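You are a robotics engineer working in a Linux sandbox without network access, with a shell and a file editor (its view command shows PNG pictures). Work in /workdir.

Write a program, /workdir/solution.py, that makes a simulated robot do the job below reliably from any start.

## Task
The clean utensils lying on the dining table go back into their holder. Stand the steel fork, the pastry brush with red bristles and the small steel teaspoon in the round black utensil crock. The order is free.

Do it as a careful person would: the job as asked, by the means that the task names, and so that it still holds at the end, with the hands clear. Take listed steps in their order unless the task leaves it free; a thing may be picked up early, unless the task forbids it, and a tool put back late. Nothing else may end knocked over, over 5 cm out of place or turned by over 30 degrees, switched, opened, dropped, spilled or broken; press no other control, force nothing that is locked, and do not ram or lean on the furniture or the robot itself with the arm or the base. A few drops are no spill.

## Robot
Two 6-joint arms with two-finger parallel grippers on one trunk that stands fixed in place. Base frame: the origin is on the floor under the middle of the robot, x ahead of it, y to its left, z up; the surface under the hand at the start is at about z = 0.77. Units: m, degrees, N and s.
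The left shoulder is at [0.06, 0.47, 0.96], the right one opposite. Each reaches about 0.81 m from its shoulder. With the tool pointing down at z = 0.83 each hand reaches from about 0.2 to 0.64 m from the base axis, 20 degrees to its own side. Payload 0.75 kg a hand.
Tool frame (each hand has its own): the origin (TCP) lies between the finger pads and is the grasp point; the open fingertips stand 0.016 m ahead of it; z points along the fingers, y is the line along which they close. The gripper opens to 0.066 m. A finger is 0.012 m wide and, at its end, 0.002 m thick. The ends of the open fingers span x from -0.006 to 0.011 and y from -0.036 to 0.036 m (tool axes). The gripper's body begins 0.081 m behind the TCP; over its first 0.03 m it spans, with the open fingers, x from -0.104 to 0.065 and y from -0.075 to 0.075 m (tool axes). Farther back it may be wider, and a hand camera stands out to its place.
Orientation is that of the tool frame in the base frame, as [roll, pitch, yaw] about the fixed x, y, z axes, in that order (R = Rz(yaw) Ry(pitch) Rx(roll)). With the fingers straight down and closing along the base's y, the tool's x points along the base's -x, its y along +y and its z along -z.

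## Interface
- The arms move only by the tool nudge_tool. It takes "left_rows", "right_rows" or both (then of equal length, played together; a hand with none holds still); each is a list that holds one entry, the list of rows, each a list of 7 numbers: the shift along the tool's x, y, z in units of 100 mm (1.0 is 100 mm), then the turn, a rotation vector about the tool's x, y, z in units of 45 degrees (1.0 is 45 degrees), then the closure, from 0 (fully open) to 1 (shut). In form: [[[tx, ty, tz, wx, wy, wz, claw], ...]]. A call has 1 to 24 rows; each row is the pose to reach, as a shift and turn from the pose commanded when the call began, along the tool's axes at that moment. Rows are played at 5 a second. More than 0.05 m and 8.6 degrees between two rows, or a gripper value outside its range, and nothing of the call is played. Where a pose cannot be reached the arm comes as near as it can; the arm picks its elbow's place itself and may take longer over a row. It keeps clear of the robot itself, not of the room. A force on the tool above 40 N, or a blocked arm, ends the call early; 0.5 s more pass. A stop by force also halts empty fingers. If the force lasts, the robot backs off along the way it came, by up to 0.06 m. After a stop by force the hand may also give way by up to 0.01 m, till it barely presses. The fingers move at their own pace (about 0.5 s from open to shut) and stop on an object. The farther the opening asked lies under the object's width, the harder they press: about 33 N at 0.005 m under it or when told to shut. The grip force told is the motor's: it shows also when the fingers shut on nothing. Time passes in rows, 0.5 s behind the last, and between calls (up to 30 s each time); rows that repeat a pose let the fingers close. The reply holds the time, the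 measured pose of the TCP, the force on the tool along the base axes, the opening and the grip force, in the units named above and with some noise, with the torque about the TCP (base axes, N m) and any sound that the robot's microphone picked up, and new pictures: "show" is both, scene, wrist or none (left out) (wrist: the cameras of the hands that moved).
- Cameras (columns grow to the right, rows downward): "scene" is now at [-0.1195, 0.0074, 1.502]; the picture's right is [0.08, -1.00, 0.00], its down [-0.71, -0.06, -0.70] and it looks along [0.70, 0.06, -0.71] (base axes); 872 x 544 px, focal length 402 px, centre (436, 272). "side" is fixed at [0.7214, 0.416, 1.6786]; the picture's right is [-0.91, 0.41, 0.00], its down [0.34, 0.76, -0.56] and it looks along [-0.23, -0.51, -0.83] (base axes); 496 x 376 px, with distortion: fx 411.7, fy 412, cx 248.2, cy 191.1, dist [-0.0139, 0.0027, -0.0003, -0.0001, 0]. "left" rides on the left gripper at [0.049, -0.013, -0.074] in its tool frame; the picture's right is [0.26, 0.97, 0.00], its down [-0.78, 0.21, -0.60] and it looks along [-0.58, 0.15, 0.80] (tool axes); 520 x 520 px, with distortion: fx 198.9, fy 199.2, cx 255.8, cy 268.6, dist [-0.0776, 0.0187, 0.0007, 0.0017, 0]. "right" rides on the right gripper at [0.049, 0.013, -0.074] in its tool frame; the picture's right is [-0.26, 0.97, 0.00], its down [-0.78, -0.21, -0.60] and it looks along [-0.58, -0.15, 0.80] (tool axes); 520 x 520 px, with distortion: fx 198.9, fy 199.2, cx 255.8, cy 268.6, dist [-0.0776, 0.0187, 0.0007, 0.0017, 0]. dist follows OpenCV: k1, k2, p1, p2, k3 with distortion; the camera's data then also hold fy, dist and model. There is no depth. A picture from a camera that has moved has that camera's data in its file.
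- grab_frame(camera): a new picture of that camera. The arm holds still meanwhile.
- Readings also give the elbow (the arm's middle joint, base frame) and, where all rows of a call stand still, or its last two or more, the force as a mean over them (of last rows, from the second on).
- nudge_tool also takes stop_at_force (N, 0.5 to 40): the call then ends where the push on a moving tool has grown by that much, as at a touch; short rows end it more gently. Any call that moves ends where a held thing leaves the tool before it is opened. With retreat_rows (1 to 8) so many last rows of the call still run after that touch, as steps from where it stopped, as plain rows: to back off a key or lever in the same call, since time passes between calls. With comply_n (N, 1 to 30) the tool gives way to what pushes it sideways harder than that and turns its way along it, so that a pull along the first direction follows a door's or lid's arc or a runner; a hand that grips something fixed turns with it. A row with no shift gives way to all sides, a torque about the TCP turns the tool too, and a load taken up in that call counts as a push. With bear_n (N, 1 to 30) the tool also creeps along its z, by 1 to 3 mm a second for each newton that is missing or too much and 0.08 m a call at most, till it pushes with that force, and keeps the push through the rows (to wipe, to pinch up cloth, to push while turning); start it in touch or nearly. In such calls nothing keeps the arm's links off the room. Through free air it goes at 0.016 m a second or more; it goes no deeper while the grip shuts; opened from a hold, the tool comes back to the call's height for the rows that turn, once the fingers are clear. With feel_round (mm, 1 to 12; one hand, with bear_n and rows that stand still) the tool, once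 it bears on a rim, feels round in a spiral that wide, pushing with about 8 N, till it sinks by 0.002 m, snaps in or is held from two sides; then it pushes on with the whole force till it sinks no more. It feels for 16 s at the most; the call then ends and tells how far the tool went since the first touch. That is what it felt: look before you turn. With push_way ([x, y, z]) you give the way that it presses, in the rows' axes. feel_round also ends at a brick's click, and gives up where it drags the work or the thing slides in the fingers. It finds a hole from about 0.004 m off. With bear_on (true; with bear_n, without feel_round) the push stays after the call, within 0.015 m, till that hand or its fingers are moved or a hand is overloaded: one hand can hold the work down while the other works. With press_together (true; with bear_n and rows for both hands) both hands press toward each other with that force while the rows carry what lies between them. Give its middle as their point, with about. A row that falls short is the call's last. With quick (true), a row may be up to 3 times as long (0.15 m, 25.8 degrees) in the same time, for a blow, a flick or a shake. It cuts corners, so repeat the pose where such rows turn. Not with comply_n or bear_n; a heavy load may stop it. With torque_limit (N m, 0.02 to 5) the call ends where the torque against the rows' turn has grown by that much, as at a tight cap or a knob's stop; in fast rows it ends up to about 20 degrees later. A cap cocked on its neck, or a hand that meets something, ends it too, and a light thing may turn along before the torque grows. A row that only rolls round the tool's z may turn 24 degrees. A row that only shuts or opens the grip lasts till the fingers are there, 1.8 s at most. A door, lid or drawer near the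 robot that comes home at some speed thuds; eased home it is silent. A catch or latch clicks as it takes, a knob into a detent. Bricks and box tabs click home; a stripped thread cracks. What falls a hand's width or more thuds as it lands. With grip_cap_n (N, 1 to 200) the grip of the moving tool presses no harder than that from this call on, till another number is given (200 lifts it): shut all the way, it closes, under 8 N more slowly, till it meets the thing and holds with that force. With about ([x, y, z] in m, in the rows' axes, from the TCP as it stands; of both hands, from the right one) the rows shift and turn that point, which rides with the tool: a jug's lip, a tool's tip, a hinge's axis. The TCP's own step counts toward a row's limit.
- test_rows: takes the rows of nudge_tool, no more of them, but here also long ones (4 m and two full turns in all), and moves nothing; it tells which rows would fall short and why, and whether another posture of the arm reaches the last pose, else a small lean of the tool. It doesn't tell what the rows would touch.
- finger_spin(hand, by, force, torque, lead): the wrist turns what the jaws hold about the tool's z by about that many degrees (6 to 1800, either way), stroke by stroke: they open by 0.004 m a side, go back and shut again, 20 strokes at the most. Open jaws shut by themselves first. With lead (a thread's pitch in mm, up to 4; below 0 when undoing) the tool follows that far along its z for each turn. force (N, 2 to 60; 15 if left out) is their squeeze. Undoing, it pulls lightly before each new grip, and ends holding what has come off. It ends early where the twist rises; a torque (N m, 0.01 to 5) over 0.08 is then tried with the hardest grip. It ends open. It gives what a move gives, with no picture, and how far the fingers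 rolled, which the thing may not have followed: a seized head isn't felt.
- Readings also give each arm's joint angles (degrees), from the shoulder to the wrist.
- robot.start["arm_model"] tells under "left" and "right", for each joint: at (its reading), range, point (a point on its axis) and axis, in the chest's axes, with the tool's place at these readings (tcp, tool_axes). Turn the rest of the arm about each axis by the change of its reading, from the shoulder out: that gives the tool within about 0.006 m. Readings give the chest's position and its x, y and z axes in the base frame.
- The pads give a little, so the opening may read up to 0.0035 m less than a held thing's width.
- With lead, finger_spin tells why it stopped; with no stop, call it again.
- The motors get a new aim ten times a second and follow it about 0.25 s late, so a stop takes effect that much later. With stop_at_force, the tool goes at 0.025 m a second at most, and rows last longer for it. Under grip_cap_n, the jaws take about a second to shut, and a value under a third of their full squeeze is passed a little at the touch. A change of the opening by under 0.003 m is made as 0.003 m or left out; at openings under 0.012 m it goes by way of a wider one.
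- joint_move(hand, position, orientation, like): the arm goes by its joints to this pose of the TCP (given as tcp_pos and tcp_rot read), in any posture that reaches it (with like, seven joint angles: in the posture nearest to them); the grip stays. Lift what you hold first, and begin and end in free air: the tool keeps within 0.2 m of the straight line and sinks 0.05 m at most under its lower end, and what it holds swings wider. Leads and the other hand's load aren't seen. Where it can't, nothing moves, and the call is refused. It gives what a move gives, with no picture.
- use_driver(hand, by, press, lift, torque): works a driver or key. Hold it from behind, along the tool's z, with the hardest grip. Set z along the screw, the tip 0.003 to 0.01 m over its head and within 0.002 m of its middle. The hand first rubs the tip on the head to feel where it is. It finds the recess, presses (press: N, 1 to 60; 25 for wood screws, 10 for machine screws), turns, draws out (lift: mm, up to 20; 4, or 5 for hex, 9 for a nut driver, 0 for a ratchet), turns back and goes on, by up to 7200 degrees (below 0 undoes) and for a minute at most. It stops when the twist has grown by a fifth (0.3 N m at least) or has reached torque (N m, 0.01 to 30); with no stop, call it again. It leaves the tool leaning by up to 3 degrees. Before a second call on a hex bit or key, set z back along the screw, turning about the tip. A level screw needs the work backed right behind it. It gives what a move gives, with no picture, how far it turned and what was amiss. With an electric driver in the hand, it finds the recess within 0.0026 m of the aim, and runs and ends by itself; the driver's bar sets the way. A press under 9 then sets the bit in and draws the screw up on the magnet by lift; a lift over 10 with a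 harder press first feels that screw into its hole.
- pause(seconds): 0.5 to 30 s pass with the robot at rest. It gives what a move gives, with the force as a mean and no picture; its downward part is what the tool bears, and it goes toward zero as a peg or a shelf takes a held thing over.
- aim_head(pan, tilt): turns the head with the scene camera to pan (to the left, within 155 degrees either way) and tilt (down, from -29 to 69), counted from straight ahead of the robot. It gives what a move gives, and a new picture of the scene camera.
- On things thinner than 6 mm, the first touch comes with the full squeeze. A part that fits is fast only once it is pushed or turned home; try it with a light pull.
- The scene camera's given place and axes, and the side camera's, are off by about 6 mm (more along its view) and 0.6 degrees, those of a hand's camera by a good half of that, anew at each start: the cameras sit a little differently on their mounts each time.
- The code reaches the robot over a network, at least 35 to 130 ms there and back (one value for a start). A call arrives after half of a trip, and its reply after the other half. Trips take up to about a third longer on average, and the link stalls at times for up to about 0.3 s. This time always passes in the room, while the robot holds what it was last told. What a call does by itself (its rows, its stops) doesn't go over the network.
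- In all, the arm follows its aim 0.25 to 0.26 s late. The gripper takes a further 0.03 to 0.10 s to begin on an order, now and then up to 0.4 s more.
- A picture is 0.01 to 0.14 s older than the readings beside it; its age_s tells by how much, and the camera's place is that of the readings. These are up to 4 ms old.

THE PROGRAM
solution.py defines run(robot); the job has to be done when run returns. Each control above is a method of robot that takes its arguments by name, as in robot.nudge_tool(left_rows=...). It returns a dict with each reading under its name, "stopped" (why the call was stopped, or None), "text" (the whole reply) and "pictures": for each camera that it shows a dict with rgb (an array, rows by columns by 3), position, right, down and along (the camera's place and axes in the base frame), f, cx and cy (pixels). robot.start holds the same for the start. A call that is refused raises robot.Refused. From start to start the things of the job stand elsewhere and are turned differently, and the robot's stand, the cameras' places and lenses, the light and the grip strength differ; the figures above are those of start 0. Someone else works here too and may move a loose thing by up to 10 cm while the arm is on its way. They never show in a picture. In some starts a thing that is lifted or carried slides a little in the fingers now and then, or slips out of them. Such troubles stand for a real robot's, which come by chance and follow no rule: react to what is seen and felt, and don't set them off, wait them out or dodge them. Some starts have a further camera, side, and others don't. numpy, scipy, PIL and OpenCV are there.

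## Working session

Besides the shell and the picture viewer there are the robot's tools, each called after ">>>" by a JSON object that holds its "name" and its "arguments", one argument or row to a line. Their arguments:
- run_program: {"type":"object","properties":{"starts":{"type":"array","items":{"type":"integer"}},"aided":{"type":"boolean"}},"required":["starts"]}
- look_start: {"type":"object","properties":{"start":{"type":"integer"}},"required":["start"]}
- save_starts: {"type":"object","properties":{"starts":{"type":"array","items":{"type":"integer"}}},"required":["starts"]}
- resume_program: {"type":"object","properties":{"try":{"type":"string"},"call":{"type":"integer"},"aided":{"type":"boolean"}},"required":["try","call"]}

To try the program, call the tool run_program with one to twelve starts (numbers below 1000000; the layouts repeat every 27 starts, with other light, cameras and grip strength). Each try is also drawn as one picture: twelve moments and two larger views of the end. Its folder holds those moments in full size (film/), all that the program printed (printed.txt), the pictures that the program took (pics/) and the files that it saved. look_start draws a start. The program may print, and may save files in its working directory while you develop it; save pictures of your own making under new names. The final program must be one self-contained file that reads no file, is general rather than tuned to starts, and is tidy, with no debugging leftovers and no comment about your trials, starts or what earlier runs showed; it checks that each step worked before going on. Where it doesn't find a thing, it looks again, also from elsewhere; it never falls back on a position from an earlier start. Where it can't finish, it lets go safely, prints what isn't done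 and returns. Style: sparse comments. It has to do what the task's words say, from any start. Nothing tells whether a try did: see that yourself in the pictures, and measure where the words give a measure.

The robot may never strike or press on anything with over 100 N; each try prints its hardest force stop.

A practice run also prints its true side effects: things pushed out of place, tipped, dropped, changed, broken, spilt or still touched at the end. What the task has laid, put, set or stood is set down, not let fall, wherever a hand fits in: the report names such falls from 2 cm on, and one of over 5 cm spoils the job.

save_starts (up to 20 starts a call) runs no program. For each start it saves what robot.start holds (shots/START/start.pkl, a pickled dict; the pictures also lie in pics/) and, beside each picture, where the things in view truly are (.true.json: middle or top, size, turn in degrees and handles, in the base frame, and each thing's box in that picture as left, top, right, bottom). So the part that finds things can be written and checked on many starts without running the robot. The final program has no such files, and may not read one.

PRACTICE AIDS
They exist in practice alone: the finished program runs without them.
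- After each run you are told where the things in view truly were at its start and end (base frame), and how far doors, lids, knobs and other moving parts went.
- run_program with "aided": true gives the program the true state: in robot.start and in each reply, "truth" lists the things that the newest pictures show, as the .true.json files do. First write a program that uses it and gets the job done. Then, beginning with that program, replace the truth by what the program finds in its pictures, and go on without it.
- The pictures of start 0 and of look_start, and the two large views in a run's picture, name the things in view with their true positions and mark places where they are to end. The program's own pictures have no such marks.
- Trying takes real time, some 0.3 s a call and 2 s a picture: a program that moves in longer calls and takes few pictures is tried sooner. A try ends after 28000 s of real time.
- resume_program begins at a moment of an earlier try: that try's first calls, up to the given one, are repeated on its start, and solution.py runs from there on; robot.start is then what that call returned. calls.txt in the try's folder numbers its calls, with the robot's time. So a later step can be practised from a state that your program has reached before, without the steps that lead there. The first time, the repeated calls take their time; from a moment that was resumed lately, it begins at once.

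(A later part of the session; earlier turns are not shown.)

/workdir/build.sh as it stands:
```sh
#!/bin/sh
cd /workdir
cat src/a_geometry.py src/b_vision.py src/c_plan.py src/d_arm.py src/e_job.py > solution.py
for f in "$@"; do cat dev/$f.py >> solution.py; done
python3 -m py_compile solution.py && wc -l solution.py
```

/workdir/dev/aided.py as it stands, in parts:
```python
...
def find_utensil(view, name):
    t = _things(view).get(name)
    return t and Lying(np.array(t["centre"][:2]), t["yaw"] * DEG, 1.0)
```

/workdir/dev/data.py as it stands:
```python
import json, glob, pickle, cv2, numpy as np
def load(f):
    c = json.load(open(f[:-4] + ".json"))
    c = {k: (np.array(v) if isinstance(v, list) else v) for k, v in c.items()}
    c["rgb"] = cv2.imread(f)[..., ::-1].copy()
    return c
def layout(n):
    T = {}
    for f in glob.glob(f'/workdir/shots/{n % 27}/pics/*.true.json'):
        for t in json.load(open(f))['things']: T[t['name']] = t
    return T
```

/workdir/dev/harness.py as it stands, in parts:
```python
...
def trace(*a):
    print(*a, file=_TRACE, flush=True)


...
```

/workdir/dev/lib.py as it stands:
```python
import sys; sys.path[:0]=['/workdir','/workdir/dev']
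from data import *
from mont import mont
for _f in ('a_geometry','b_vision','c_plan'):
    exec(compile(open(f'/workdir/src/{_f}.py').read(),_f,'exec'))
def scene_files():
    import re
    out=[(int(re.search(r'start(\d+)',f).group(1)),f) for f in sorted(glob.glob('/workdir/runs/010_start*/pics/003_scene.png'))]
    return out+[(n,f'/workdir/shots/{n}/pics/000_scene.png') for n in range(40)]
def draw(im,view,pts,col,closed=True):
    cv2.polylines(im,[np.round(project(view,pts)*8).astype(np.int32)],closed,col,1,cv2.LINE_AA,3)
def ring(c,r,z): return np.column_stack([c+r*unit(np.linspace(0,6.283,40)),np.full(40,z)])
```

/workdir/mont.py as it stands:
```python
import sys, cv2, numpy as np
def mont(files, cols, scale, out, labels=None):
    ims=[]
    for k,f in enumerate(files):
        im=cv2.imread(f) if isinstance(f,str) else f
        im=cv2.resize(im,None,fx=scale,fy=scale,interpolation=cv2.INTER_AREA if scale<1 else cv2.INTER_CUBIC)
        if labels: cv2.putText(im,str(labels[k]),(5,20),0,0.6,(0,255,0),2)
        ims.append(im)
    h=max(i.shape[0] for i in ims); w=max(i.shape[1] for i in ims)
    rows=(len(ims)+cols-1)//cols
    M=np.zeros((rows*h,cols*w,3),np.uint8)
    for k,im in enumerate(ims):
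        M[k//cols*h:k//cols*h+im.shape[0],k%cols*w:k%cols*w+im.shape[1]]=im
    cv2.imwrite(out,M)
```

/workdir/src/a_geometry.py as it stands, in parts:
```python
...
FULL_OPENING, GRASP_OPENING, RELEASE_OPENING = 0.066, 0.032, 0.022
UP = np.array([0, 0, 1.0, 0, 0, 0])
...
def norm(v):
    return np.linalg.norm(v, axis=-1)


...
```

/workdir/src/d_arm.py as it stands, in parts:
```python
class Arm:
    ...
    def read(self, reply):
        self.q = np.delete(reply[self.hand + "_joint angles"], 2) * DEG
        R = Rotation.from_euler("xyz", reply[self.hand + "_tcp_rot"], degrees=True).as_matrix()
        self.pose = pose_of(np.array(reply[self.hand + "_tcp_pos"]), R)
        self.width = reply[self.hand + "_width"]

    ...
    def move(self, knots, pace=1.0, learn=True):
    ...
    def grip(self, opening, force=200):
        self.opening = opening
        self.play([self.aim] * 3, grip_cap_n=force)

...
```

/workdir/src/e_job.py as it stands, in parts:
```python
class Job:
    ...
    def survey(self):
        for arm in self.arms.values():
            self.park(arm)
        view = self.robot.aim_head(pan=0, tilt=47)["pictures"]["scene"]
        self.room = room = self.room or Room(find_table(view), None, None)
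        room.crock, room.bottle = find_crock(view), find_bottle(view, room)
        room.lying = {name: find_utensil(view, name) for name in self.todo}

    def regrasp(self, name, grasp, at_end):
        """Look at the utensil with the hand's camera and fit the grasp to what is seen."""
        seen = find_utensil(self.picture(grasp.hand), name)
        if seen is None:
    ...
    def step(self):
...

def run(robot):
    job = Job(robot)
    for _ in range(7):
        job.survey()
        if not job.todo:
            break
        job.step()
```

```bash
cd /workdir; python3 - <<'EOF'
s=open('src/e_job.py').read()
s=s[:s.index('def run(robot)')]+'''    def recover(self):
        for arm in self.arms.values():
            if arm.opening < FULL_OPENING and arm.pose[0] > 0.29:
                arm.grip(max(arm.opening, RELEASE_OPENING))
                arm.move([arm.pose + 0.05 * UP], 0.5)


def run(robot):
    job = Job(robot)
    for _ in range(12):
        job.survey()
        if not job.todo:
            break
        try:
            job.step()
        except Trouble as trouble:
            print(job.todo[0], trouble)
            job.recover()
'''
s=s.replace("\n\n\n    def recover","\n\n    def recover")
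s=s.replace("room.lying = {name: find_utensil(view, name) for name in self.todo}","""room.lying = {name: find_utensil(view, name) for name in self.todo}
        for name in list(self.todo):
            if room.lying[name] is None or norm(room.lying[name].middle - room.crock) < 0.07:
                self.todo.remove(name)
                del room.lying[name]""")
open('src/e_job.py','w').write(s)
EOF
./build.sh aided harness
```

```text
773 solution.py
```

>>> {"name": "run_program", "arguments": {
  "starts": [108,112,113,114,119,120,125,132],
  "aided": true
}}

```text
start 108: the program ran to its end; ended at 417 s after 262 calls; force stops 0; side effects: none; picture: runs/013_start108/film.png
truly, at the start (base frame, m): teaspoon middle [0.548, 0.199, 0.772], turned 177.0 degrees; utensil crock middle [0.749, -0.179, 0.855], turned 138.0 degrees; pastry brush middle [0.493, 0.031, 0.776], turned 8.0 degrees; fork middle [0.585, -0.17, 0.772], turned -93.0 degrees
truly, at the end (base frame, m): teaspoon middle [0.746, -0.178, 0.8], turned 5.0 degrees; utensil crock middle [0.749, -0.179, 0.855], turned 138.0 degrees; pastry brush middle [0.493, 0.031, 0.776], turned 8.0 degrees; fork middle [0.504, -0.129, 0.772], turned -118.0 degrees; mustard bottle middle [0.77, 0.03, 0.812], turned 180.0 degrees
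fork stopped in row 13 (right hand): the held thing left the tool; the commanded pose is now the measured one
fork stopped in row 12 (right hand): the held thing left the tool; the commanded pose is now the measured one
fork stopped in row 12 (right hand): the held thing left the tool; the commanded pose is now the measured one
fork stopped in row 12 (right hand): the held thing left the tool; the commanded pose is now the measured one
fork stopped in row 12 (right hand): the held thing left the tool; the commanded pose is now the measured one
fork stopped in row 12 (right hand): the held thing left the tool; the commanded pose is now the measured one
fork stopped in row 12 (right hand): the held thing left the tool; the commanded pose is now the measured one
fork stopped in row 12 (right hand): the held thing left the tool; the commanded pose is now the measured one
fork stopped in row 12 (right hand): the held thing left the tool; the commanded pose is now the measured one
fork stopped in row 11 (right hand): the held thing left the tool; the commanded pose is now the measured one

start 112: the program ran to its end; ended at 298 s after 183 calls; force stops 0; side effects: none; picture: runs/013_start112/film.png
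truly, at the start (base frame, m): teaspoon middle [0.434, 0.233, 0.772], turned 73.0 degrees; utensil crock middle [0.609, -0.21, 0.855], turned -169.0 degrees; pastry brush middle [0.406, 0.087, 0.776], turned 167.0 degrees; fork middle [0.379, -0.147, 0.772], turned -148.0 degrees
truly, at the end (base frame, m): teaspoon middle [0.607, -0.221, 0.803], turned 34.0 degrees; utensil crock middle [0.604, -0.214, 0.855], turned -168.0 degrees; pastry brush middle [0.613, -0.123, 0.776], turned -21.0 degrees; fork middle [0.573, -0.189, 0.859], turned 4.0 degrees
teaspoon stopped in row 7 (left hand): the held thing left the tool; the commanded pose is now the measured one
fork stopped in row 11 (right hand): the held thing left the tool; the commanded pose is now the measured one

start 113: the program crashed; ended at 383 s after 243 calls; force stops 2, the hardest at 40 N; side effects: none; picture: runs/013_start113/film.png
truly, at the start (base frame, m): teaspoon middle [0.657, 0.367, 0.772], turned -102.0 degrees; utensil crock middle [0.595, -0.196, 0.855], turned 104.0 degrees; pastry brush middle [0.434, 0.228, 0.776], turned 75.0 degrees; fork middle [0.639, 0.117, 0.772], turned -152.0 degrees
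truly, at the end (base frame, m): teaspoon middle [0.592, -0.194, 0.802], turned 20.0 degrees; utensil crock middle [0.595, -0.196, 0.855], turned 104.0 degrees; pastry brush middle [0.596, -0.218, 0.872], turned 14.0 degrees; fork middle [0.59, -0.207, 0.849], turned 73.0 degrees
teaspoon stopped in row 11 (right hand): the held thing left the tool; the commanded pose is now the measured one
teaspoon stopped in row 10 (right hand): the held thing left the tool; the commanded pose is now the measured one
teaspoon stopped in row 11 (right hand): the held thing left the tool; the commanded pose is now the measured one
fork stopped in row 1 (left hand): the held thing left the tool; the commanded pose is now the measured one
fork stopped in row 3 (right hand): the force on the tool passed its limit at 40 N (the readings are from after the stop); the commanded pose is now the measured one
fork stopped in row 10 (right hand): the held thing left the tool; the commanded pose is now the measured one
Traceback (most recent call last):
  File "solution.py", line 687, in run
    job.step()
    ~~~~~~~~^^
  File "solution.py", line 669, in step
    return self.stand(name, grasp)
           ~~~~~~~~~~^^^^^^^^^^^^^
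  File "solution.py", line 661, in stand
    arm.move(entry[-2:2:-1], 0.5)
    ~~~~~~~~^^^^^^^^^^^^^^^^^^^^^
  File "solution.py", line 759, in _logged_move
    _move(self, knots, *a, **k)
    ~~~~~^^^^^^^^^^^^^^^^^^^^^^
  File "solution.py", line 521, in move
    self.sweep(aims, pace)
    ~~~~~~~~~~^^^^^^^^^^^^
  File "solution.py", line 507, in sweep
    self.play(np.column_stack([np.interp(a + (b - a) * ease, marks, joint) for joint in aims.T]))
    ~~~~~~~~~^^^^^^^^^^^^^^^^^^^^^^^^^^^^^^^^^^^^^^^^^^^^^^^^^^^^^^^^^^^^^^^^^^^^^^^^^^^^^^^^^^^^
  File "solution.py", line 496, in play
    raise Trouble(reply["stopped"])
<run_path>.Trouble: stopped in row 5 (right hand): the force on the tool passed its limit at 40 N (the readings are from after the stop); the commanded pose is now the measured one

During handling of the above exception, another exception occurred:

Traceback (most recent call last):
  File "solution.py", line 771, in run
    _run(_Proxy(robot))
    ~~~~^^^^^^^^^^^^^^^
  File "solution.py", line 689, in run
    print(job.todo[0], trouble)
          ~~~~~~~~^^^
IndexError: list index out of range

start 114: the program ran to its end; ended at 391 s after 243 calls; force stops 0; side effects: none; picture: runs/013_start114/film.png
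truly, at the start (base frame, m): teaspoon middle [0.658, 0.212, 0.772], turned -67.0 degrees; utensil crock middle [0.723, -0.258, 0.855], turned -31.0 degrees; pastry brush middle [0.621, 0.066, 0.776], turned 160.0 degrees; fork middle [0.415, -0.026, 0.772], turned 86.0 degrees
truly, at the end (base frame, m): teaspoon middle [0.722, -0.257, 0.796], turned 62.0 degrees; utensil crock middle [0.723, -0.258, 0.855], turned -31.0 degrees; pastry brush middle [0.615, -0.003, 0.776], turned 162.0 degrees; fork middle [0.709, -0.242, 0.853], turned -19.0 degrees; mustard bottle middle [0.77, -0.002, 0.812], turned 180.0 degrees
teaspoon stopped in row 14 (right hand): the held thing left the tool; the commanded pose is now the measured one
teaspoon stopped in row 12 (right hand): the held thing left the tool; the commanded pose is now the measured one
teaspoon stopped in row 16 (right hand): the held thing left the tool; the commanded pose is now the measured one
pastry brush the pastry brush is not in the fingers
pastry brush the pastry brush is not in the fingers
pastry brush the pastry brush is not in the fingers
pastry brush the pastry brush is not in the fingers
pastry brush the pastry brush is not in the fingers
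pastry brush the pastry brush is not in the fingers

start 119: the program ran to its end; ended at 326 s after 179 calls; force stops 0; side effects: none; picture: runs/013_start119/film.png
truly, at the start (base frame, m): teaspoon middle [0.409, 0.139, 0.772], turned -172.0 degrees; utensil crock middle [0.457, -0.147, 0.855], turned -90.0 degrees; pastry brush middle [0.442, 0.055, 0.776], turned -2.0 degrees; fork middle [0.46, -0.017, 0.772], turned 177.0 degrees
truly, at the end (base frame, m): teaspoon middle [0.456, -0.148, 0.798], turned 45.0 degrees; utensil crock middle [0.457, -0.147, 0.855], turned -90.0 degrees; pastry brush middle [0.502, -0.157, 0.894], turned -165.0 degrees; fork middle [0.46, -0.105, 0.86], turned -148.0 degrees
fork no free way for the arm

start 120: the program ran to its end; ended at 442 s after 264 calls; force stops 3, the hardest at 40 N; side effects: none; picture: runs/013_start120/film.png
truly, at the start (base frame, m): teaspoon middle [0.686, 0.251, 0.772], turned 55.0 degrees; utensil crock middle [0.613, -0.056, 0.855], turned 168.0 degrees; pastry brush middle [0.49, 0.214, 0.776], turned -27.0 degrees; fork middle [0.41, 0.118, 0.772], turned -176.0 degrees
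truly, at the end (base frame, m): teaspoon middle [0.61, -0.061, 0.799], turned -106.0 degrees; utensil crock middle [0.609, -0.06, 0.855], turned 171.0 degrees; pastry brush middle [0.6, -0.032, 0.867], turned -5.0 degrees; fork middle [0.772, -0.064, 0.772], turned 146.0 degrees
teaspoon stopped in row 17 (right hand): the force on the tool passed its limit at 40 N (the readings are from after the stop); the commanded pose is now the measured one
fork stopped in row 13 (right hand): the force on the tool passed its limit at 40 N (the readings are from after the stop); the commanded pose is now the measured one
fork stopped in row 11 (left hand): the held thing left the tool; the commanded pose is now the measured one
pastry brush stopped in row 7 (left hand): the held thing left the tool; the commanded pose is now the measured one
pastry brush stopped in row 15 (right hand): the force on the tool passed its limit at 40 N (the readings are from after the stop); the commanded pose is now the measured one

start 125: the program ran to its end; ended at 334 s after 190 calls; force stops 0; side effects: none; picture: runs/013_start125/film.png
truly, at the start (base frame, m): teaspoon middle [0.708, 0.308, 0.772], turned 71.0 degrees; utensil crock middle [0.657, -0.135, 0.855], turned 13.0 degrees; pastry brush middle [0.476, 0.15, 0.776], turned 172.0 degrees; fork middle [0.473, 0.013, 0.772], turned 67.0 degrees
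truly, at the end (base frame, m): teaspoon middle [0.655, -0.136, 0.798], turned 9.0 degrees; utensil crock middle [0.654, -0.136, 0.855], turned 15.0 degrees; pastry brush middle [0.653, -0.113, 0.869], turned -121.0 degrees; fork middle [0.825, -0.142, 0.772], turned 146.0 degrees
teaspoon the teaspoon is not in the fingers
teaspoon the teaspoon is not in the fingers
pastry brush the pastry brush is not in the fingers
pastry brush stopped in row 9 (right hand): the held thing left the tool; the commanded pose is now the measured one

start 132: the program ran to its end; ended at 362 s after 215 calls; force stops 2, the hardest at 40 N; side effects: none; picture: runs/013_start132/film.png
truly, at the start (base frame, m): teaspoon middle [0.533, 0.252, 0.772], turned -152.0 degrees; utensil crock middle [0.712, -0.169, 0.855], turned -20.0 degrees; pastry brush middle [0.488, 0.123, 0.776], turned -4.0 degrees; fork middle [0.649, 0.084, 0.772], turned 74.0 degrees
truly, at the end (base frame, m): teaspoon middle [0.715, -0.193, 0.803], turned 32.0 degrees; utensil crock middle [0.719, -0.199, 0.855], turned 6.0 degrees; pastry brush middle [0.717, -0.211, 0.868], turned 27.0 degrees; fork middle [0.712, -0.2, 0.843], turned 77.0 degrees
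fork stopped in row 5 (left hand): the force on the tool passed its limit at 40 N (the readings are from after the stop); the commanded pose is now the measured one
fork stopped in row 3 (left hand): the force on the tool passed its limit at 40 N (the readings are from after the stop); the commanded pose is now the measured one
fork the fork is not in the fingers
```

```bash
cd /workdir; cat > dev/tr.sh <<'EOF'
#!/bin/sh
# usage: tr.sh run from to
awk -v a=$2 -v b=$3 '/^[0-9]/{n=$1} n>=a&&n<=b' /workdir/runs/$1/trace.txt | sed -e 's/_logged_move>move/mv/; s/picture grab_frame {.camera.: .\(.\)[a-z]*.}/pic-\1/; s/; the commanded pose.*//; s/ *[0-9.]*s$//; s/(the readings.*//; s/rows /r/' | awk '/^ /{printf " miss%s", substr($0,14); next} {printf "\n%s", $0} END{print ""}' | sed -e 's/deg.*//; s/  */ /g' | cut -c1-175
EOF
chmod +x dev/tr.sh; dev/tr.sh 013_start119 18 60
```

```text
18 relay>pic-l teasp [0.411, 0.141, 0.808] y-170 z[0.805, 0.81]
19 relay>travel>mv l t30 r23 [0.4090 0.1539 0.8063] h-55 t-5.3 l-0.0 F10 w0.0107 g33
20 relay>travel>mv l t36 r23 [0.3993 0.1621 0.8067] h-120 t-5.0 l-0.1 F19 w0.0107 g33 miss [-1.1 1.4 -0.9] 
21 relay>pic-l teasp [0.402, 0.168, 0.808] y61 z[0.803, 0.812]
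22 relay>touch_down>mv l t38 r10 [0.3996 0.1619 0.7766] h-120 t-5.1 l-0.4 F4 w0.0107 g33 miss [-0.7 1.3 0. ] 
23 relay>touch_down l t39 r3 [0.4001 0.1615 0.7733] h-120 t-5.1 l-0.2 F8 w0.0107 g33
24 relay>touch_down l t41 r3 [0.4002 0.1614 0.7716] h-120 t-5.1 l0.1 F12 w0.0107 g33
25 relay>touch_down l t42 r3 [0.4009 0.1608 0.7717] h-120 t-5.0 l0.3 F17 w0.0107 g33
26 relay>touch_down l t43 r2 [0.4008 0.1607 0.7717] h-120 t-5.0 l0.3 F8 w0.0107 g33
27 relay>grip>play l t45 r3 [0.4009 0.1606 0.7718] h-120 t-5.0 l0.3 F0 w0.0319 g0
28 relay>mv l t47 r7 [0.4002 0.1610 0.8325] h-120 t-5.1 l0.5 F9 w0.0319 g0 miss [-0.6 0.4 0.7] 
29 survey>park>travel>mv l t50 r14 [0.3349 0.3050 0.9764] h-60 t-2.2 l0.2 F14 w0.0319 g0
30 survey>park>travel>mv l t54 r14 [0.2684 0.4486 1.1207] h0 t0.3 l-0.3 F8 w0.0319 g0 miss [-1.6 -1.4 0.7] 
31 survey>park>rest_at l t55 r0 [0.2687 0.4492 1.1204] h0 t0.2 l-0.3 F5 w0.0319 g0
32 survey aim_head {'pan': 0, 'tilt': 47} teasp [0.404, 0.166, 0.772] y61 z[0.77, 0.775]
33 stand>pick>travel>mv r t59 r13 [0.3161 -0.1473 1.0184] h37 t17.7 l-1.0 F14 w0.0661 g0
34 stand>pick>travel>mv r t62 r13 [0.3726 0.1220 0.8559] h61 t29.2 l0.6 F28 w0.0661 g0 miss [-6.7 0.6 -8.9] 
35 stand>pick>regrasp>pic-r teasp [0.404, 0.166, 0.772] y61 z[0.77, 0.775]
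36 stand>pick>mv r t65 r8 [0.3818 0.1168 0.7927] h61 t29.6 l-0.3 F6 w0.0319 g0 miss [ 2.6 -4.6 -7. ] 
37 stand>pick>regrasp>pic-r teasp [0.404, 0.166, 0.772] y61 z[0.77, 0.775]
38 stand>pick>settle>mv r t66 r3 [0.3801 0.1223 0.7949] h61 t30.3 l-0.1 F25 w0.0319 g0 miss [0.9 0.9 0.2] 
39 stand>pick>touch_down>mv r t68 r6 [0.3778 0.1208 0.7763] h61 t29.9 l-0.0 F7 w0.0319 g0 miss [-1.4 -0.6 -2.5] 
40 stand>pick>touch_down r t69 r3 [0.3777 0.1212 0.7748] h61 t30.0 l-0.0 F10 w0.0319 g0
41 stand>pick>touch_down r t70 r3 [0.3782 0.1219 0.7748] h61 t30.3 l0.0 F11 w0.0319 g0
42 stand>pick>touch_down r t71 r2 [0.3783 0.1218 0.7747] h61 t30.4 l0.0 F10 w0.0319 g0
43 stand>pick>pic-r teasp [0.404, 0.166, 0.772] y61 z[0.77, 0.775]
44 stand>pick>grip>play r t73 r3 [0.3844 0.1184 0.7745] h61 t30.3 l-0.3 F8 w0.0107 g33
45 stand>grip>play r t74 r3 [0.3825 0.1194 0.7745] h61 t30.3 l-0.2 F11 w0.0116 g4
46 stand>mv r t78 r14 [0.3307 0.0703 0.8938] h61 t29.6 l-0.3 F23 w0.0116 g3
47 stand>mv r t81 r14 [0.3169 0.0608 0.9126] h64 t4.6 l0.3 F33 w0.0116 g4 miss [-2.4 -0.6 -1.4] 
48 stand>pic-r teasp [0.319, 0.078, 0.857] y61 z[0.795, 0.919]
49 stand>grip>play r t82 r3 [0.3173 0.0611 0.9134] h64 t4.6 l0.4 F33 w0.0107 g33
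50 stand>pic-r teasp [0.32, 0.079, 0.858] y61 z[0.796, 0.92]
51 stand>travel>mv r t86 r18 [0.3327 -0.2507 1.0911] h39 t4.1 l-0.5 F18 w0.0107 g33 miss [-0.2 -2.7 -2.9] 
52 stand>pic-r teasp [0.341, -0.239, 1.037] y34 z[0.975, 1.099]
53 stand>mv r t89 r11 [0.4497 -0.1519 1.0944] h39 t5.8 l0.1 F5 w0.0107 g33 miss [-1.2 0.1 0.4] 
54 stand>mv r t92 r10 [0.4519 -0.1501 0.9677] h40 t4.8 l0.2 F26 w0.0107 g33 miss [-0.6 0.6 -2.5] 
55 stand>pic-r teasp [0.46, -0.138, 0.914] y37 z[0.853, 0.976]
56 stand>mv r t96 r15 [0.4525 -0.1504 0.8972] h39 t5.3 l-0.1 F7 w0.0107 g33 miss [0. 0.3 1.2] 
57 stand>pic-r teasp [0.462, -0.139, 0.844] y36 z[0.782, 0.906]
58 stand>grip>play r t97 r3 [0.4528 -0.1510 0.8966] h39 t5.3 l-0.2 F4 w0.0217 g0
59 stand>mv r t100 r13 [0.4528 -0.1509 1.0210] h39 t5.0 l0.1 F26 w0.0217 g0 miss [ 0.4 -0.2 1.2] 
60 stand>pic-r fork [0.46, -0.017, 0.772] y177 z[0.77, 0.775]
```

```bash
cd /workdir; for r in runs/013_*; do echo $r; grep -E "stand>picture|stand>grip" $r/trace.txt | grep -B6 -A2 -m1 "stand>grip>play.*w0.02" | sed -e 's/picture grab_frame {.camera.: .\(.\)[a-z]*.}/pic/' | cut -c1-120 | tail -7; done
```

```text
runs/013_start108
47 stand>pic teasp [0.449, 0.15, 0.863] y58 z[0.813, 0.913] 1.4s
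49 stand>pic teasp [0.629, -0.226, 1.051] y24 z[1.001, 1.102] 2.1s
52 stand>pic teasp [0.762, -0.17, 0.95] y24 z[0.902, 0.998] 1.3s
54 stand>pic teasp [0.763, -0.169, 0.885] y24 z[0.834, 0.937] 1.4s
55 stand>grip>play r t90 rows 3 [0.7369 -0.1826 0.9276] h23 t47.4 l-0.3 F6 w0.0218 g0   3.5s
57 stand>pic fork [0.585, -0.17, 0.772] y-93 z[0.77, 0.775] 2.2s
75 stand>grip>play r t120 rows 3 [0.5887 -0.0930 0.7701] h-103 t-35.6 l-0.5 F7 w0.0116 g4   3.7s
runs/013_start112
66 stand>pic teasp [0.428, 0.018, 0.852] y49 z[0.791, 0.913] 2.1s
68 stand>pic teasp [0.48, -0.278, 1.036] y17 z[0.974, 1.098] 1.6s
71 stand>pic teasp [0.611, -0.21, 0.91] y20 z[0.848, 0.972] 2.4s
73 stand>pic teasp [0.615, -0.21, 0.837] y18 z[0.774, 0.9] 3.8s
74 stand>grip>play r t126 rows 3 [0.6024 -0.2125 0.8882] h25 t6.9 l-0.1 F29 w0.0218 g0   3.5s
76 stand>pic fork [0.379, -0.147, 0.772] y-148 z[0.77, 0.775] 2.0s
90 stand>grip>play r t149 rows 3 [0.4389 -0.1080 0.7745] h32 t-0.5 l0.1 F12 w0.0118 g4   3.2s
runs/013_start113
109 stand>pic teasp [0.423, -0.009, 0.834] y53 z[0.771, 0.897] 1.4s
111 stand>pic teasp [0.464, -0.263, 1.022] y26 z[0.958, 1.086] 1.6s
114 stand>pic teasp [0.598, -0.201, 0.911] y27 z[0.849, 0.972] 3.0s
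116 stand>pic teasp [0.6, -0.196, 0.837] y28 z[0.774, 0.899] 2.0s
117 stand>grip>play r t188 rows 3 [0.5877 -0.2009 0.8976] h27 t5.4 l-0.2 F3 w0.0217 g0   4.4s
119 stand>pic fork [0.639, 0.117, 0.772] y-152 z[0.77, 0.775] 1.7s
182 stand>grip>play r t286 rows 3 [0.4365 -0.0694 0.7713] h73 t-0.0 l-0.1 F19 w0.0115 g4   3.1s
runs/013_start114
107 stand>pic teasp [0.354, -0.108, 0.879] y-133 z[0.848, 0.909] 2.5s
109 stand>pic teasp [0.525, -0.322, 1.071] y-165 z[1.041, 1.102] 1.6s
112 stand>pic teasp [0.666, -0.276, 0.953] y-165 z[0.919, 0.986] 2.0s
114 stand>pic teasp [0.672, -0.278, 0.935] y-163 z[0.905, 0.965] 1.5s
115 stand>grip>play r t185 rows 3 [0.7175 -0.2606 0.9188] h17 t33.3 l-0.1 F18 w0.0218 g0   3.3s
117 stand>pic fork [0.415, -0.026, 0.772] y86 z[0.77, 0.775] 1.5s
132 stand>grip>play r t209 rows 3 [0.4089 -0.1034 0.7718] h86 t-5.4 l0.0 F7 w0.0118 g4   3.3s
runs/013_start119
50 stand>pic teasp [0.32, 0.079, 0.858] y61 z[0.796, 0.92] 1.5s
52 stand>pic teasp [0.341, -0.239, 1.037] y34 z[0.975, 1.099] 2.5s
55 stand>pic teasp [0.46, -0.138, 0.914] y37 z[0.853, 0.976] 2.9s
57 stand>pic teasp [0.462, -0.139, 0.844] y36 z[0.782, 0.906] 2.0s
58 stand>grip>play r t97 rows 3 [0.4528 -0.1510 0.8966] h39 t5.3 l-0.2 F4 w0.0217 g0   4.0s
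60 stand>pic fork [0.46, -0.017, 0.772] y177 z[0.77, 0.775] 1.9s
128 stand>grip>play r t228 rows 3 [0.3866 0.1183 0.7751] h48 t30.0 l-0.3 F13 w0.0116 g4   3.1s
runs/013_start120
73 stand>pic teasp [0.497, 0.042, 0.917] y48 z[0.89, 0.944] 1.4s
75 stand>pic teasp [0.526, -0.12, 1.095] y35 z[1.076, 1.114] 2.6s
78 stand>pic teasp [0.646, -0.031, 0.988] y35 z[0.964, 1.011] 2.0s
80 stand>pic teasp [0.649, -0.029, 0.929] y35 z[0.895, 0.962] 2.7s
81 stand>grip>play r t146 rows 3 [0.6104 -0.0591 0.9053] h37 t29.7 l-0.2 F27 w0.0218 g0   3.8s
149 stand>grip>play r t254 rows 3 [0.4413 0.0167 0.7765] h97 t10.1 l-0.2 F8 w0.0118 g4   2.8s
152 stand>pic fork [0.456, 0.097, 0.868] y53 z[0.784, 0.952] 2.4s
runs/013_start125
82 stand>pic teasp [0.355, -0.05, 0.892] y-126 z[0.874, 0.91] 1.8s
84 stand>pic teasp [0.467, -0.237, 1.076] y-152 z[1.058, 1.094] 3.0s
87 stand>pic teasp [0.594, -0.165, 0.95] y-152 z[0.927, 0.974] 2.1s
89 stand>pic teasp [0.606, -0.157, 0.93] y-154 z[0.894, 0.965] 3.5s
90 stand>grip>play r t162 rows 3 [0.6516 -0.1392 0.9045] h29 t27.5 l0.1 F14 w0.0218 g0   3.3s
92 stand>pic fork [0.473, 0.013, 0.772] y67 z[0.77, 0.775] 2.0s
106 stand>grip>play r t187 rows 3 [0.4409 -0.0541 0.7750] h67 t4.9 l0.2 F7 w0.0117 g4   2.7s
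runs/013_start132
51 stand>pic teasp [0.415, 0.054, 0.848] y54 z[0.784, 0.912] 2.0s
53 stand>pic teasp [0.574, -0.232, 1.027] y23 z[0.963, 1.092] 1.7s
56 stand>pic teasp [0.711, -0.167, 0.923] y24 z[0.86, 0.986] 1.5s
58 stand>pic teasp [0.714, -0.169, 0.85] y24 z[0.785, 0.914] 2.2s
59 stand>grip>play r t102 rows 3 [0.7058 -0.1728 0.9150] h25 t37.2 l0.0 F24 w0.0220 g0   3.8s
61 stand>pic fork [0.649, 0.084, 0.772] y74 z[0.77, 0.775] 1.6s
141 stand>grip>play r t237 rows 3 [0.4751 -0.1079 0.7724] h86 t-0.3 l0.1 F19 w0.0119 g3   5.7s
```

```bash
cd /workdir; cat > dev/hist.py <<'EOF'
import pickle,sys,numpy as np,glob
for r in sys.argv[1:]:
    L=pickle.load(open(r+'/log.pkl','rb')); print(r); last={}
    crock=None
    for e in L:
        T=e['reply'].get('truth') or []
        T=T['things'] if isinstance(T,dict) else T
        T={t['name']:t for t in T}
        if 'utensil crock' in T: crock=np.array(T['utensil crock']['centre'][:2])
        for n,t in T.items():
            if n=='utensil crock' or crock is None or 'mustard' in n: continue
            d=np.array(t['centre'][:2])-crock
            if np.linalg.norm(d)<0.07 and t['centre'][2]<0.92:
                key=tuple(t['centre'])
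                if n in last and np.linalg.norm(np.subtract(key,last[n]))<0.003: continue
                last[n]=key
                a=np.arctan2(crock[1]+0.47,crock[0]-0.06); u=np.array([np.cos(a),np.sin(a)])
                h=t['foot_top_z'][1]-t['foot_top_z'][0]
                print('   ',e['n'],e['where'][:22],n[:5],'rad %.3f lat %.3f'%(d@u,d@[-u[1],u[0]]),'z',t['foot_top_z'],'lean %.0f'%np.degrees(np.arccos(min(1,h/t['size'][0]))),'yaw %.0f'%((t['yaw']-np.degrees(a)+180)%360-180), 'tilt',t['tilt'])
EOF
python3 dev/hist.py runs/013_start{112,113,119,132}
```

```text
runs/013_start112
    70 stand>_logged_move>mov teasp rad 0.002 lat -0.001 z [0.849, 0.972] lean 19 yaw -5 tilt 68
    72 stand>_logged_move>mov teasp rad 0.005 lat -0.003 z [0.774, 0.9] lean 14 yaw -7 tilt 72
    74 stand>grip>play teasp rad 0.000 lat -0.007 z [0.774, 0.833] lean 63 yaw 7 tilt 25
    119 stand>_logged_move>mov fork rad 0.016 lat 0.028 z [0.774, 0.955] lean 0 yaw -36 tilt 94
    121 stand>grip>play fork rad 0.013 lat 0.026 z [0.774, 0.954] lean 0 yaw -32 tilt 92
    122 stand>_logged_move>mov fork rad 0.040 lat 0.013 z [0.774, 0.949] lean 14 yaw 157 tilt 74
    174 stand>_logged_move>mov teasp rad -0.024 lat -0.006 z [0.777, 0.882] lean 36 yaw 11 tilt 51
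    174 stand>_logged_move>mov fork rad 0.039 lat 0.014 z [0.793, 0.935] lean 38 yaw 170 tilt 50
    176 stand>_logged_move>mov teasp rad -0.000 lat -0.008 z [0.774, 0.832] lean 64 yaw 9 tilt 24
    176 stand>_logged_move>mov fork rad -0.017 lat 0.036 z [0.774, 0.945] lean 18 yaw -21 tilt 110
runs/013_start113
    113 stand>_logged_move>mov teasp rad 0.000 lat -0.006 z [0.849, 0.972] lean 19 yaw -0 tilt 69
    115 stand>_logged_move>mov teasp rad 0.004 lat -0.002 z [0.774, 0.899] lean 16 yaw 1 tilt 72
    117 stand>grip>play teasp rad -0.002 lat 0.003 z [0.774, 0.831] lean 64 yaw -6 tilt 24
    211 stand>_logged_move>mov fork rad 0.005 lat -0.019 z [0.774, 0.927] lean 32 yaw 63 tilt 57
    240 stand>_logged_move>mov pastr rad 0.011 lat -0.029 z [0.775, 0.982] lean 0 yaw 5 tilt 82
    240 stand>_logged_move>mov fork rad -0.001 lat -0.015 z [0.774, 0.927] lean 32 yaw 56 tilt 57
    242 stand>grip>play pastr rad -0.009 lat -0.020 z [0.774, 0.97] lean 18 yaw -13 tilt 68
    242 stand>grip>play fork rad -0.009 lat -0.008 z [0.774, 0.925] lean 33 yaw 46 tilt 55
runs/013_start119
    54 stand>_logged_move>mov teasp rad 0.008 lat 0.005 z [0.853, 0.976] lean 19 yaw -2 tilt 70
    56 stand>_logged_move>mov teasp rad 0.009 lat 0.003 z [0.782, 0.906] lean 17 yaw -3 tilt 69
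    58 stand>grip>play teasp rad -0.001 lat -0.000 z [0.774, 0.823] lean 68 yaw 6 tilt 20
    139 stand>_logged_move>mov fork rad 0.003 lat 0.034 z [0.774, 0.954] lean 0 yaw -179 tilt 93
    141 stand>grip>play fork rad 0.029 lat 0.031 z [0.774, 0.946] lean 17 yaw 173 tilt 108
    172 stand>_logged_move>mov pastr rad 0.010 lat -0.024 z [0.798, 1.005] lean 0 yaw -177 tilt 85
    174 stand>grip>play pastr rad 0.029 lat -0.036 z [0.792, 0.996] lean 8 yaw 156 tilt 74
runs/013_start132
    57 stand>_logged_move>mov teasp rad 0.002 lat -0.001 z [0.786, 0.914] lean 10 yaw -1 tilt 78
    59 stand>grip>play teasp rad 0.002 lat 0.008 z [0.774, 0.833] lean 63 yaw -19 tilt 25
    152 stand>_logged_move>mov fork rad 0.013 lat 0.029 z [0.774, 0.954] lean 0 yaw -9 tilt 85
    154 stand>grip>play fork rad -0.007 lat 0.010 z [0.774, 0.912] lean 40 yaw 21 tilt 48
    206 stand>_logged_move>mov teasp rad -0.001 lat 0.007 z [0.774, 0.833] lean 63 yaw 10 tilt 25
    206 stand>_logged_move>mov fork rad -0.007 lat 0.002 z [0.774, 0.912] lean 40 yaw 55 tilt 49
    208 stand>_logged_move>mov pastr rad 0.027 lat -0.001 z [0.783, 0.987] lean 8 yaw -7 tilt 75
    210 stand>grip>play pastr rad -0.006 lat -0.010 z [0.779, 0.957] lean 30 yaw 5 tilt 55
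```

```bash
cd /workdir; cat >> dev/data.py <<'EOF'
def run_pictures(run):
    """(log entry, file, last truth dict) for each picture the program took."""
    import os
    L = pickle.load(open(run + '/log.pkl', 'rb'))
    files = sorted(f for f in glob.glob(run + '/pics/*.png') if not os.path.basename(f).startswith('000'))
    shots = [e for e in L if e['name'] in ('grab_frame', 'aim_head')]
    out = []
    for e, f in zip(shots, files):
        cam = e['kw'].get('camera', 'scene')
        assert f.endswith(cam + '.png'), (f, cam)
        T = e['reply'].get('truth') or []
        T = T['things'] if isinstance(T, dict) else T
        prev = [x for x in L[:e['n']] if 'left_tcp_pos' in x['reply']]
        out.append(dict(e, file=f, cam=cam, truth={t['name']: t for t in T}, state=prev[-1]['reply'] if prev else None))
    return out
EOF
cat > tmp/v1.py <<'EOF'
exec(open('/workdir/dev/lib.py').read())
ims=[];lab=[]
for r in ['119','132','112','113']:
    P=[p for p in run_pictures(f'/workdir/runs/013_start{r}') if p['where']=='stand>picture']
    for p in (P[1:4]+P[5:6]+P[7:9] if r!='113' else P[1:4]+P[5:6]+P[-5:-3]):
        ims.append(p['file']); lab.append(f"{r} {p['n']}")
mont(ims,6,0.6,'/workdir/tmp/m.png',lab)
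EOF
python3 tmp/v1.py
```

```text
(no output)
```

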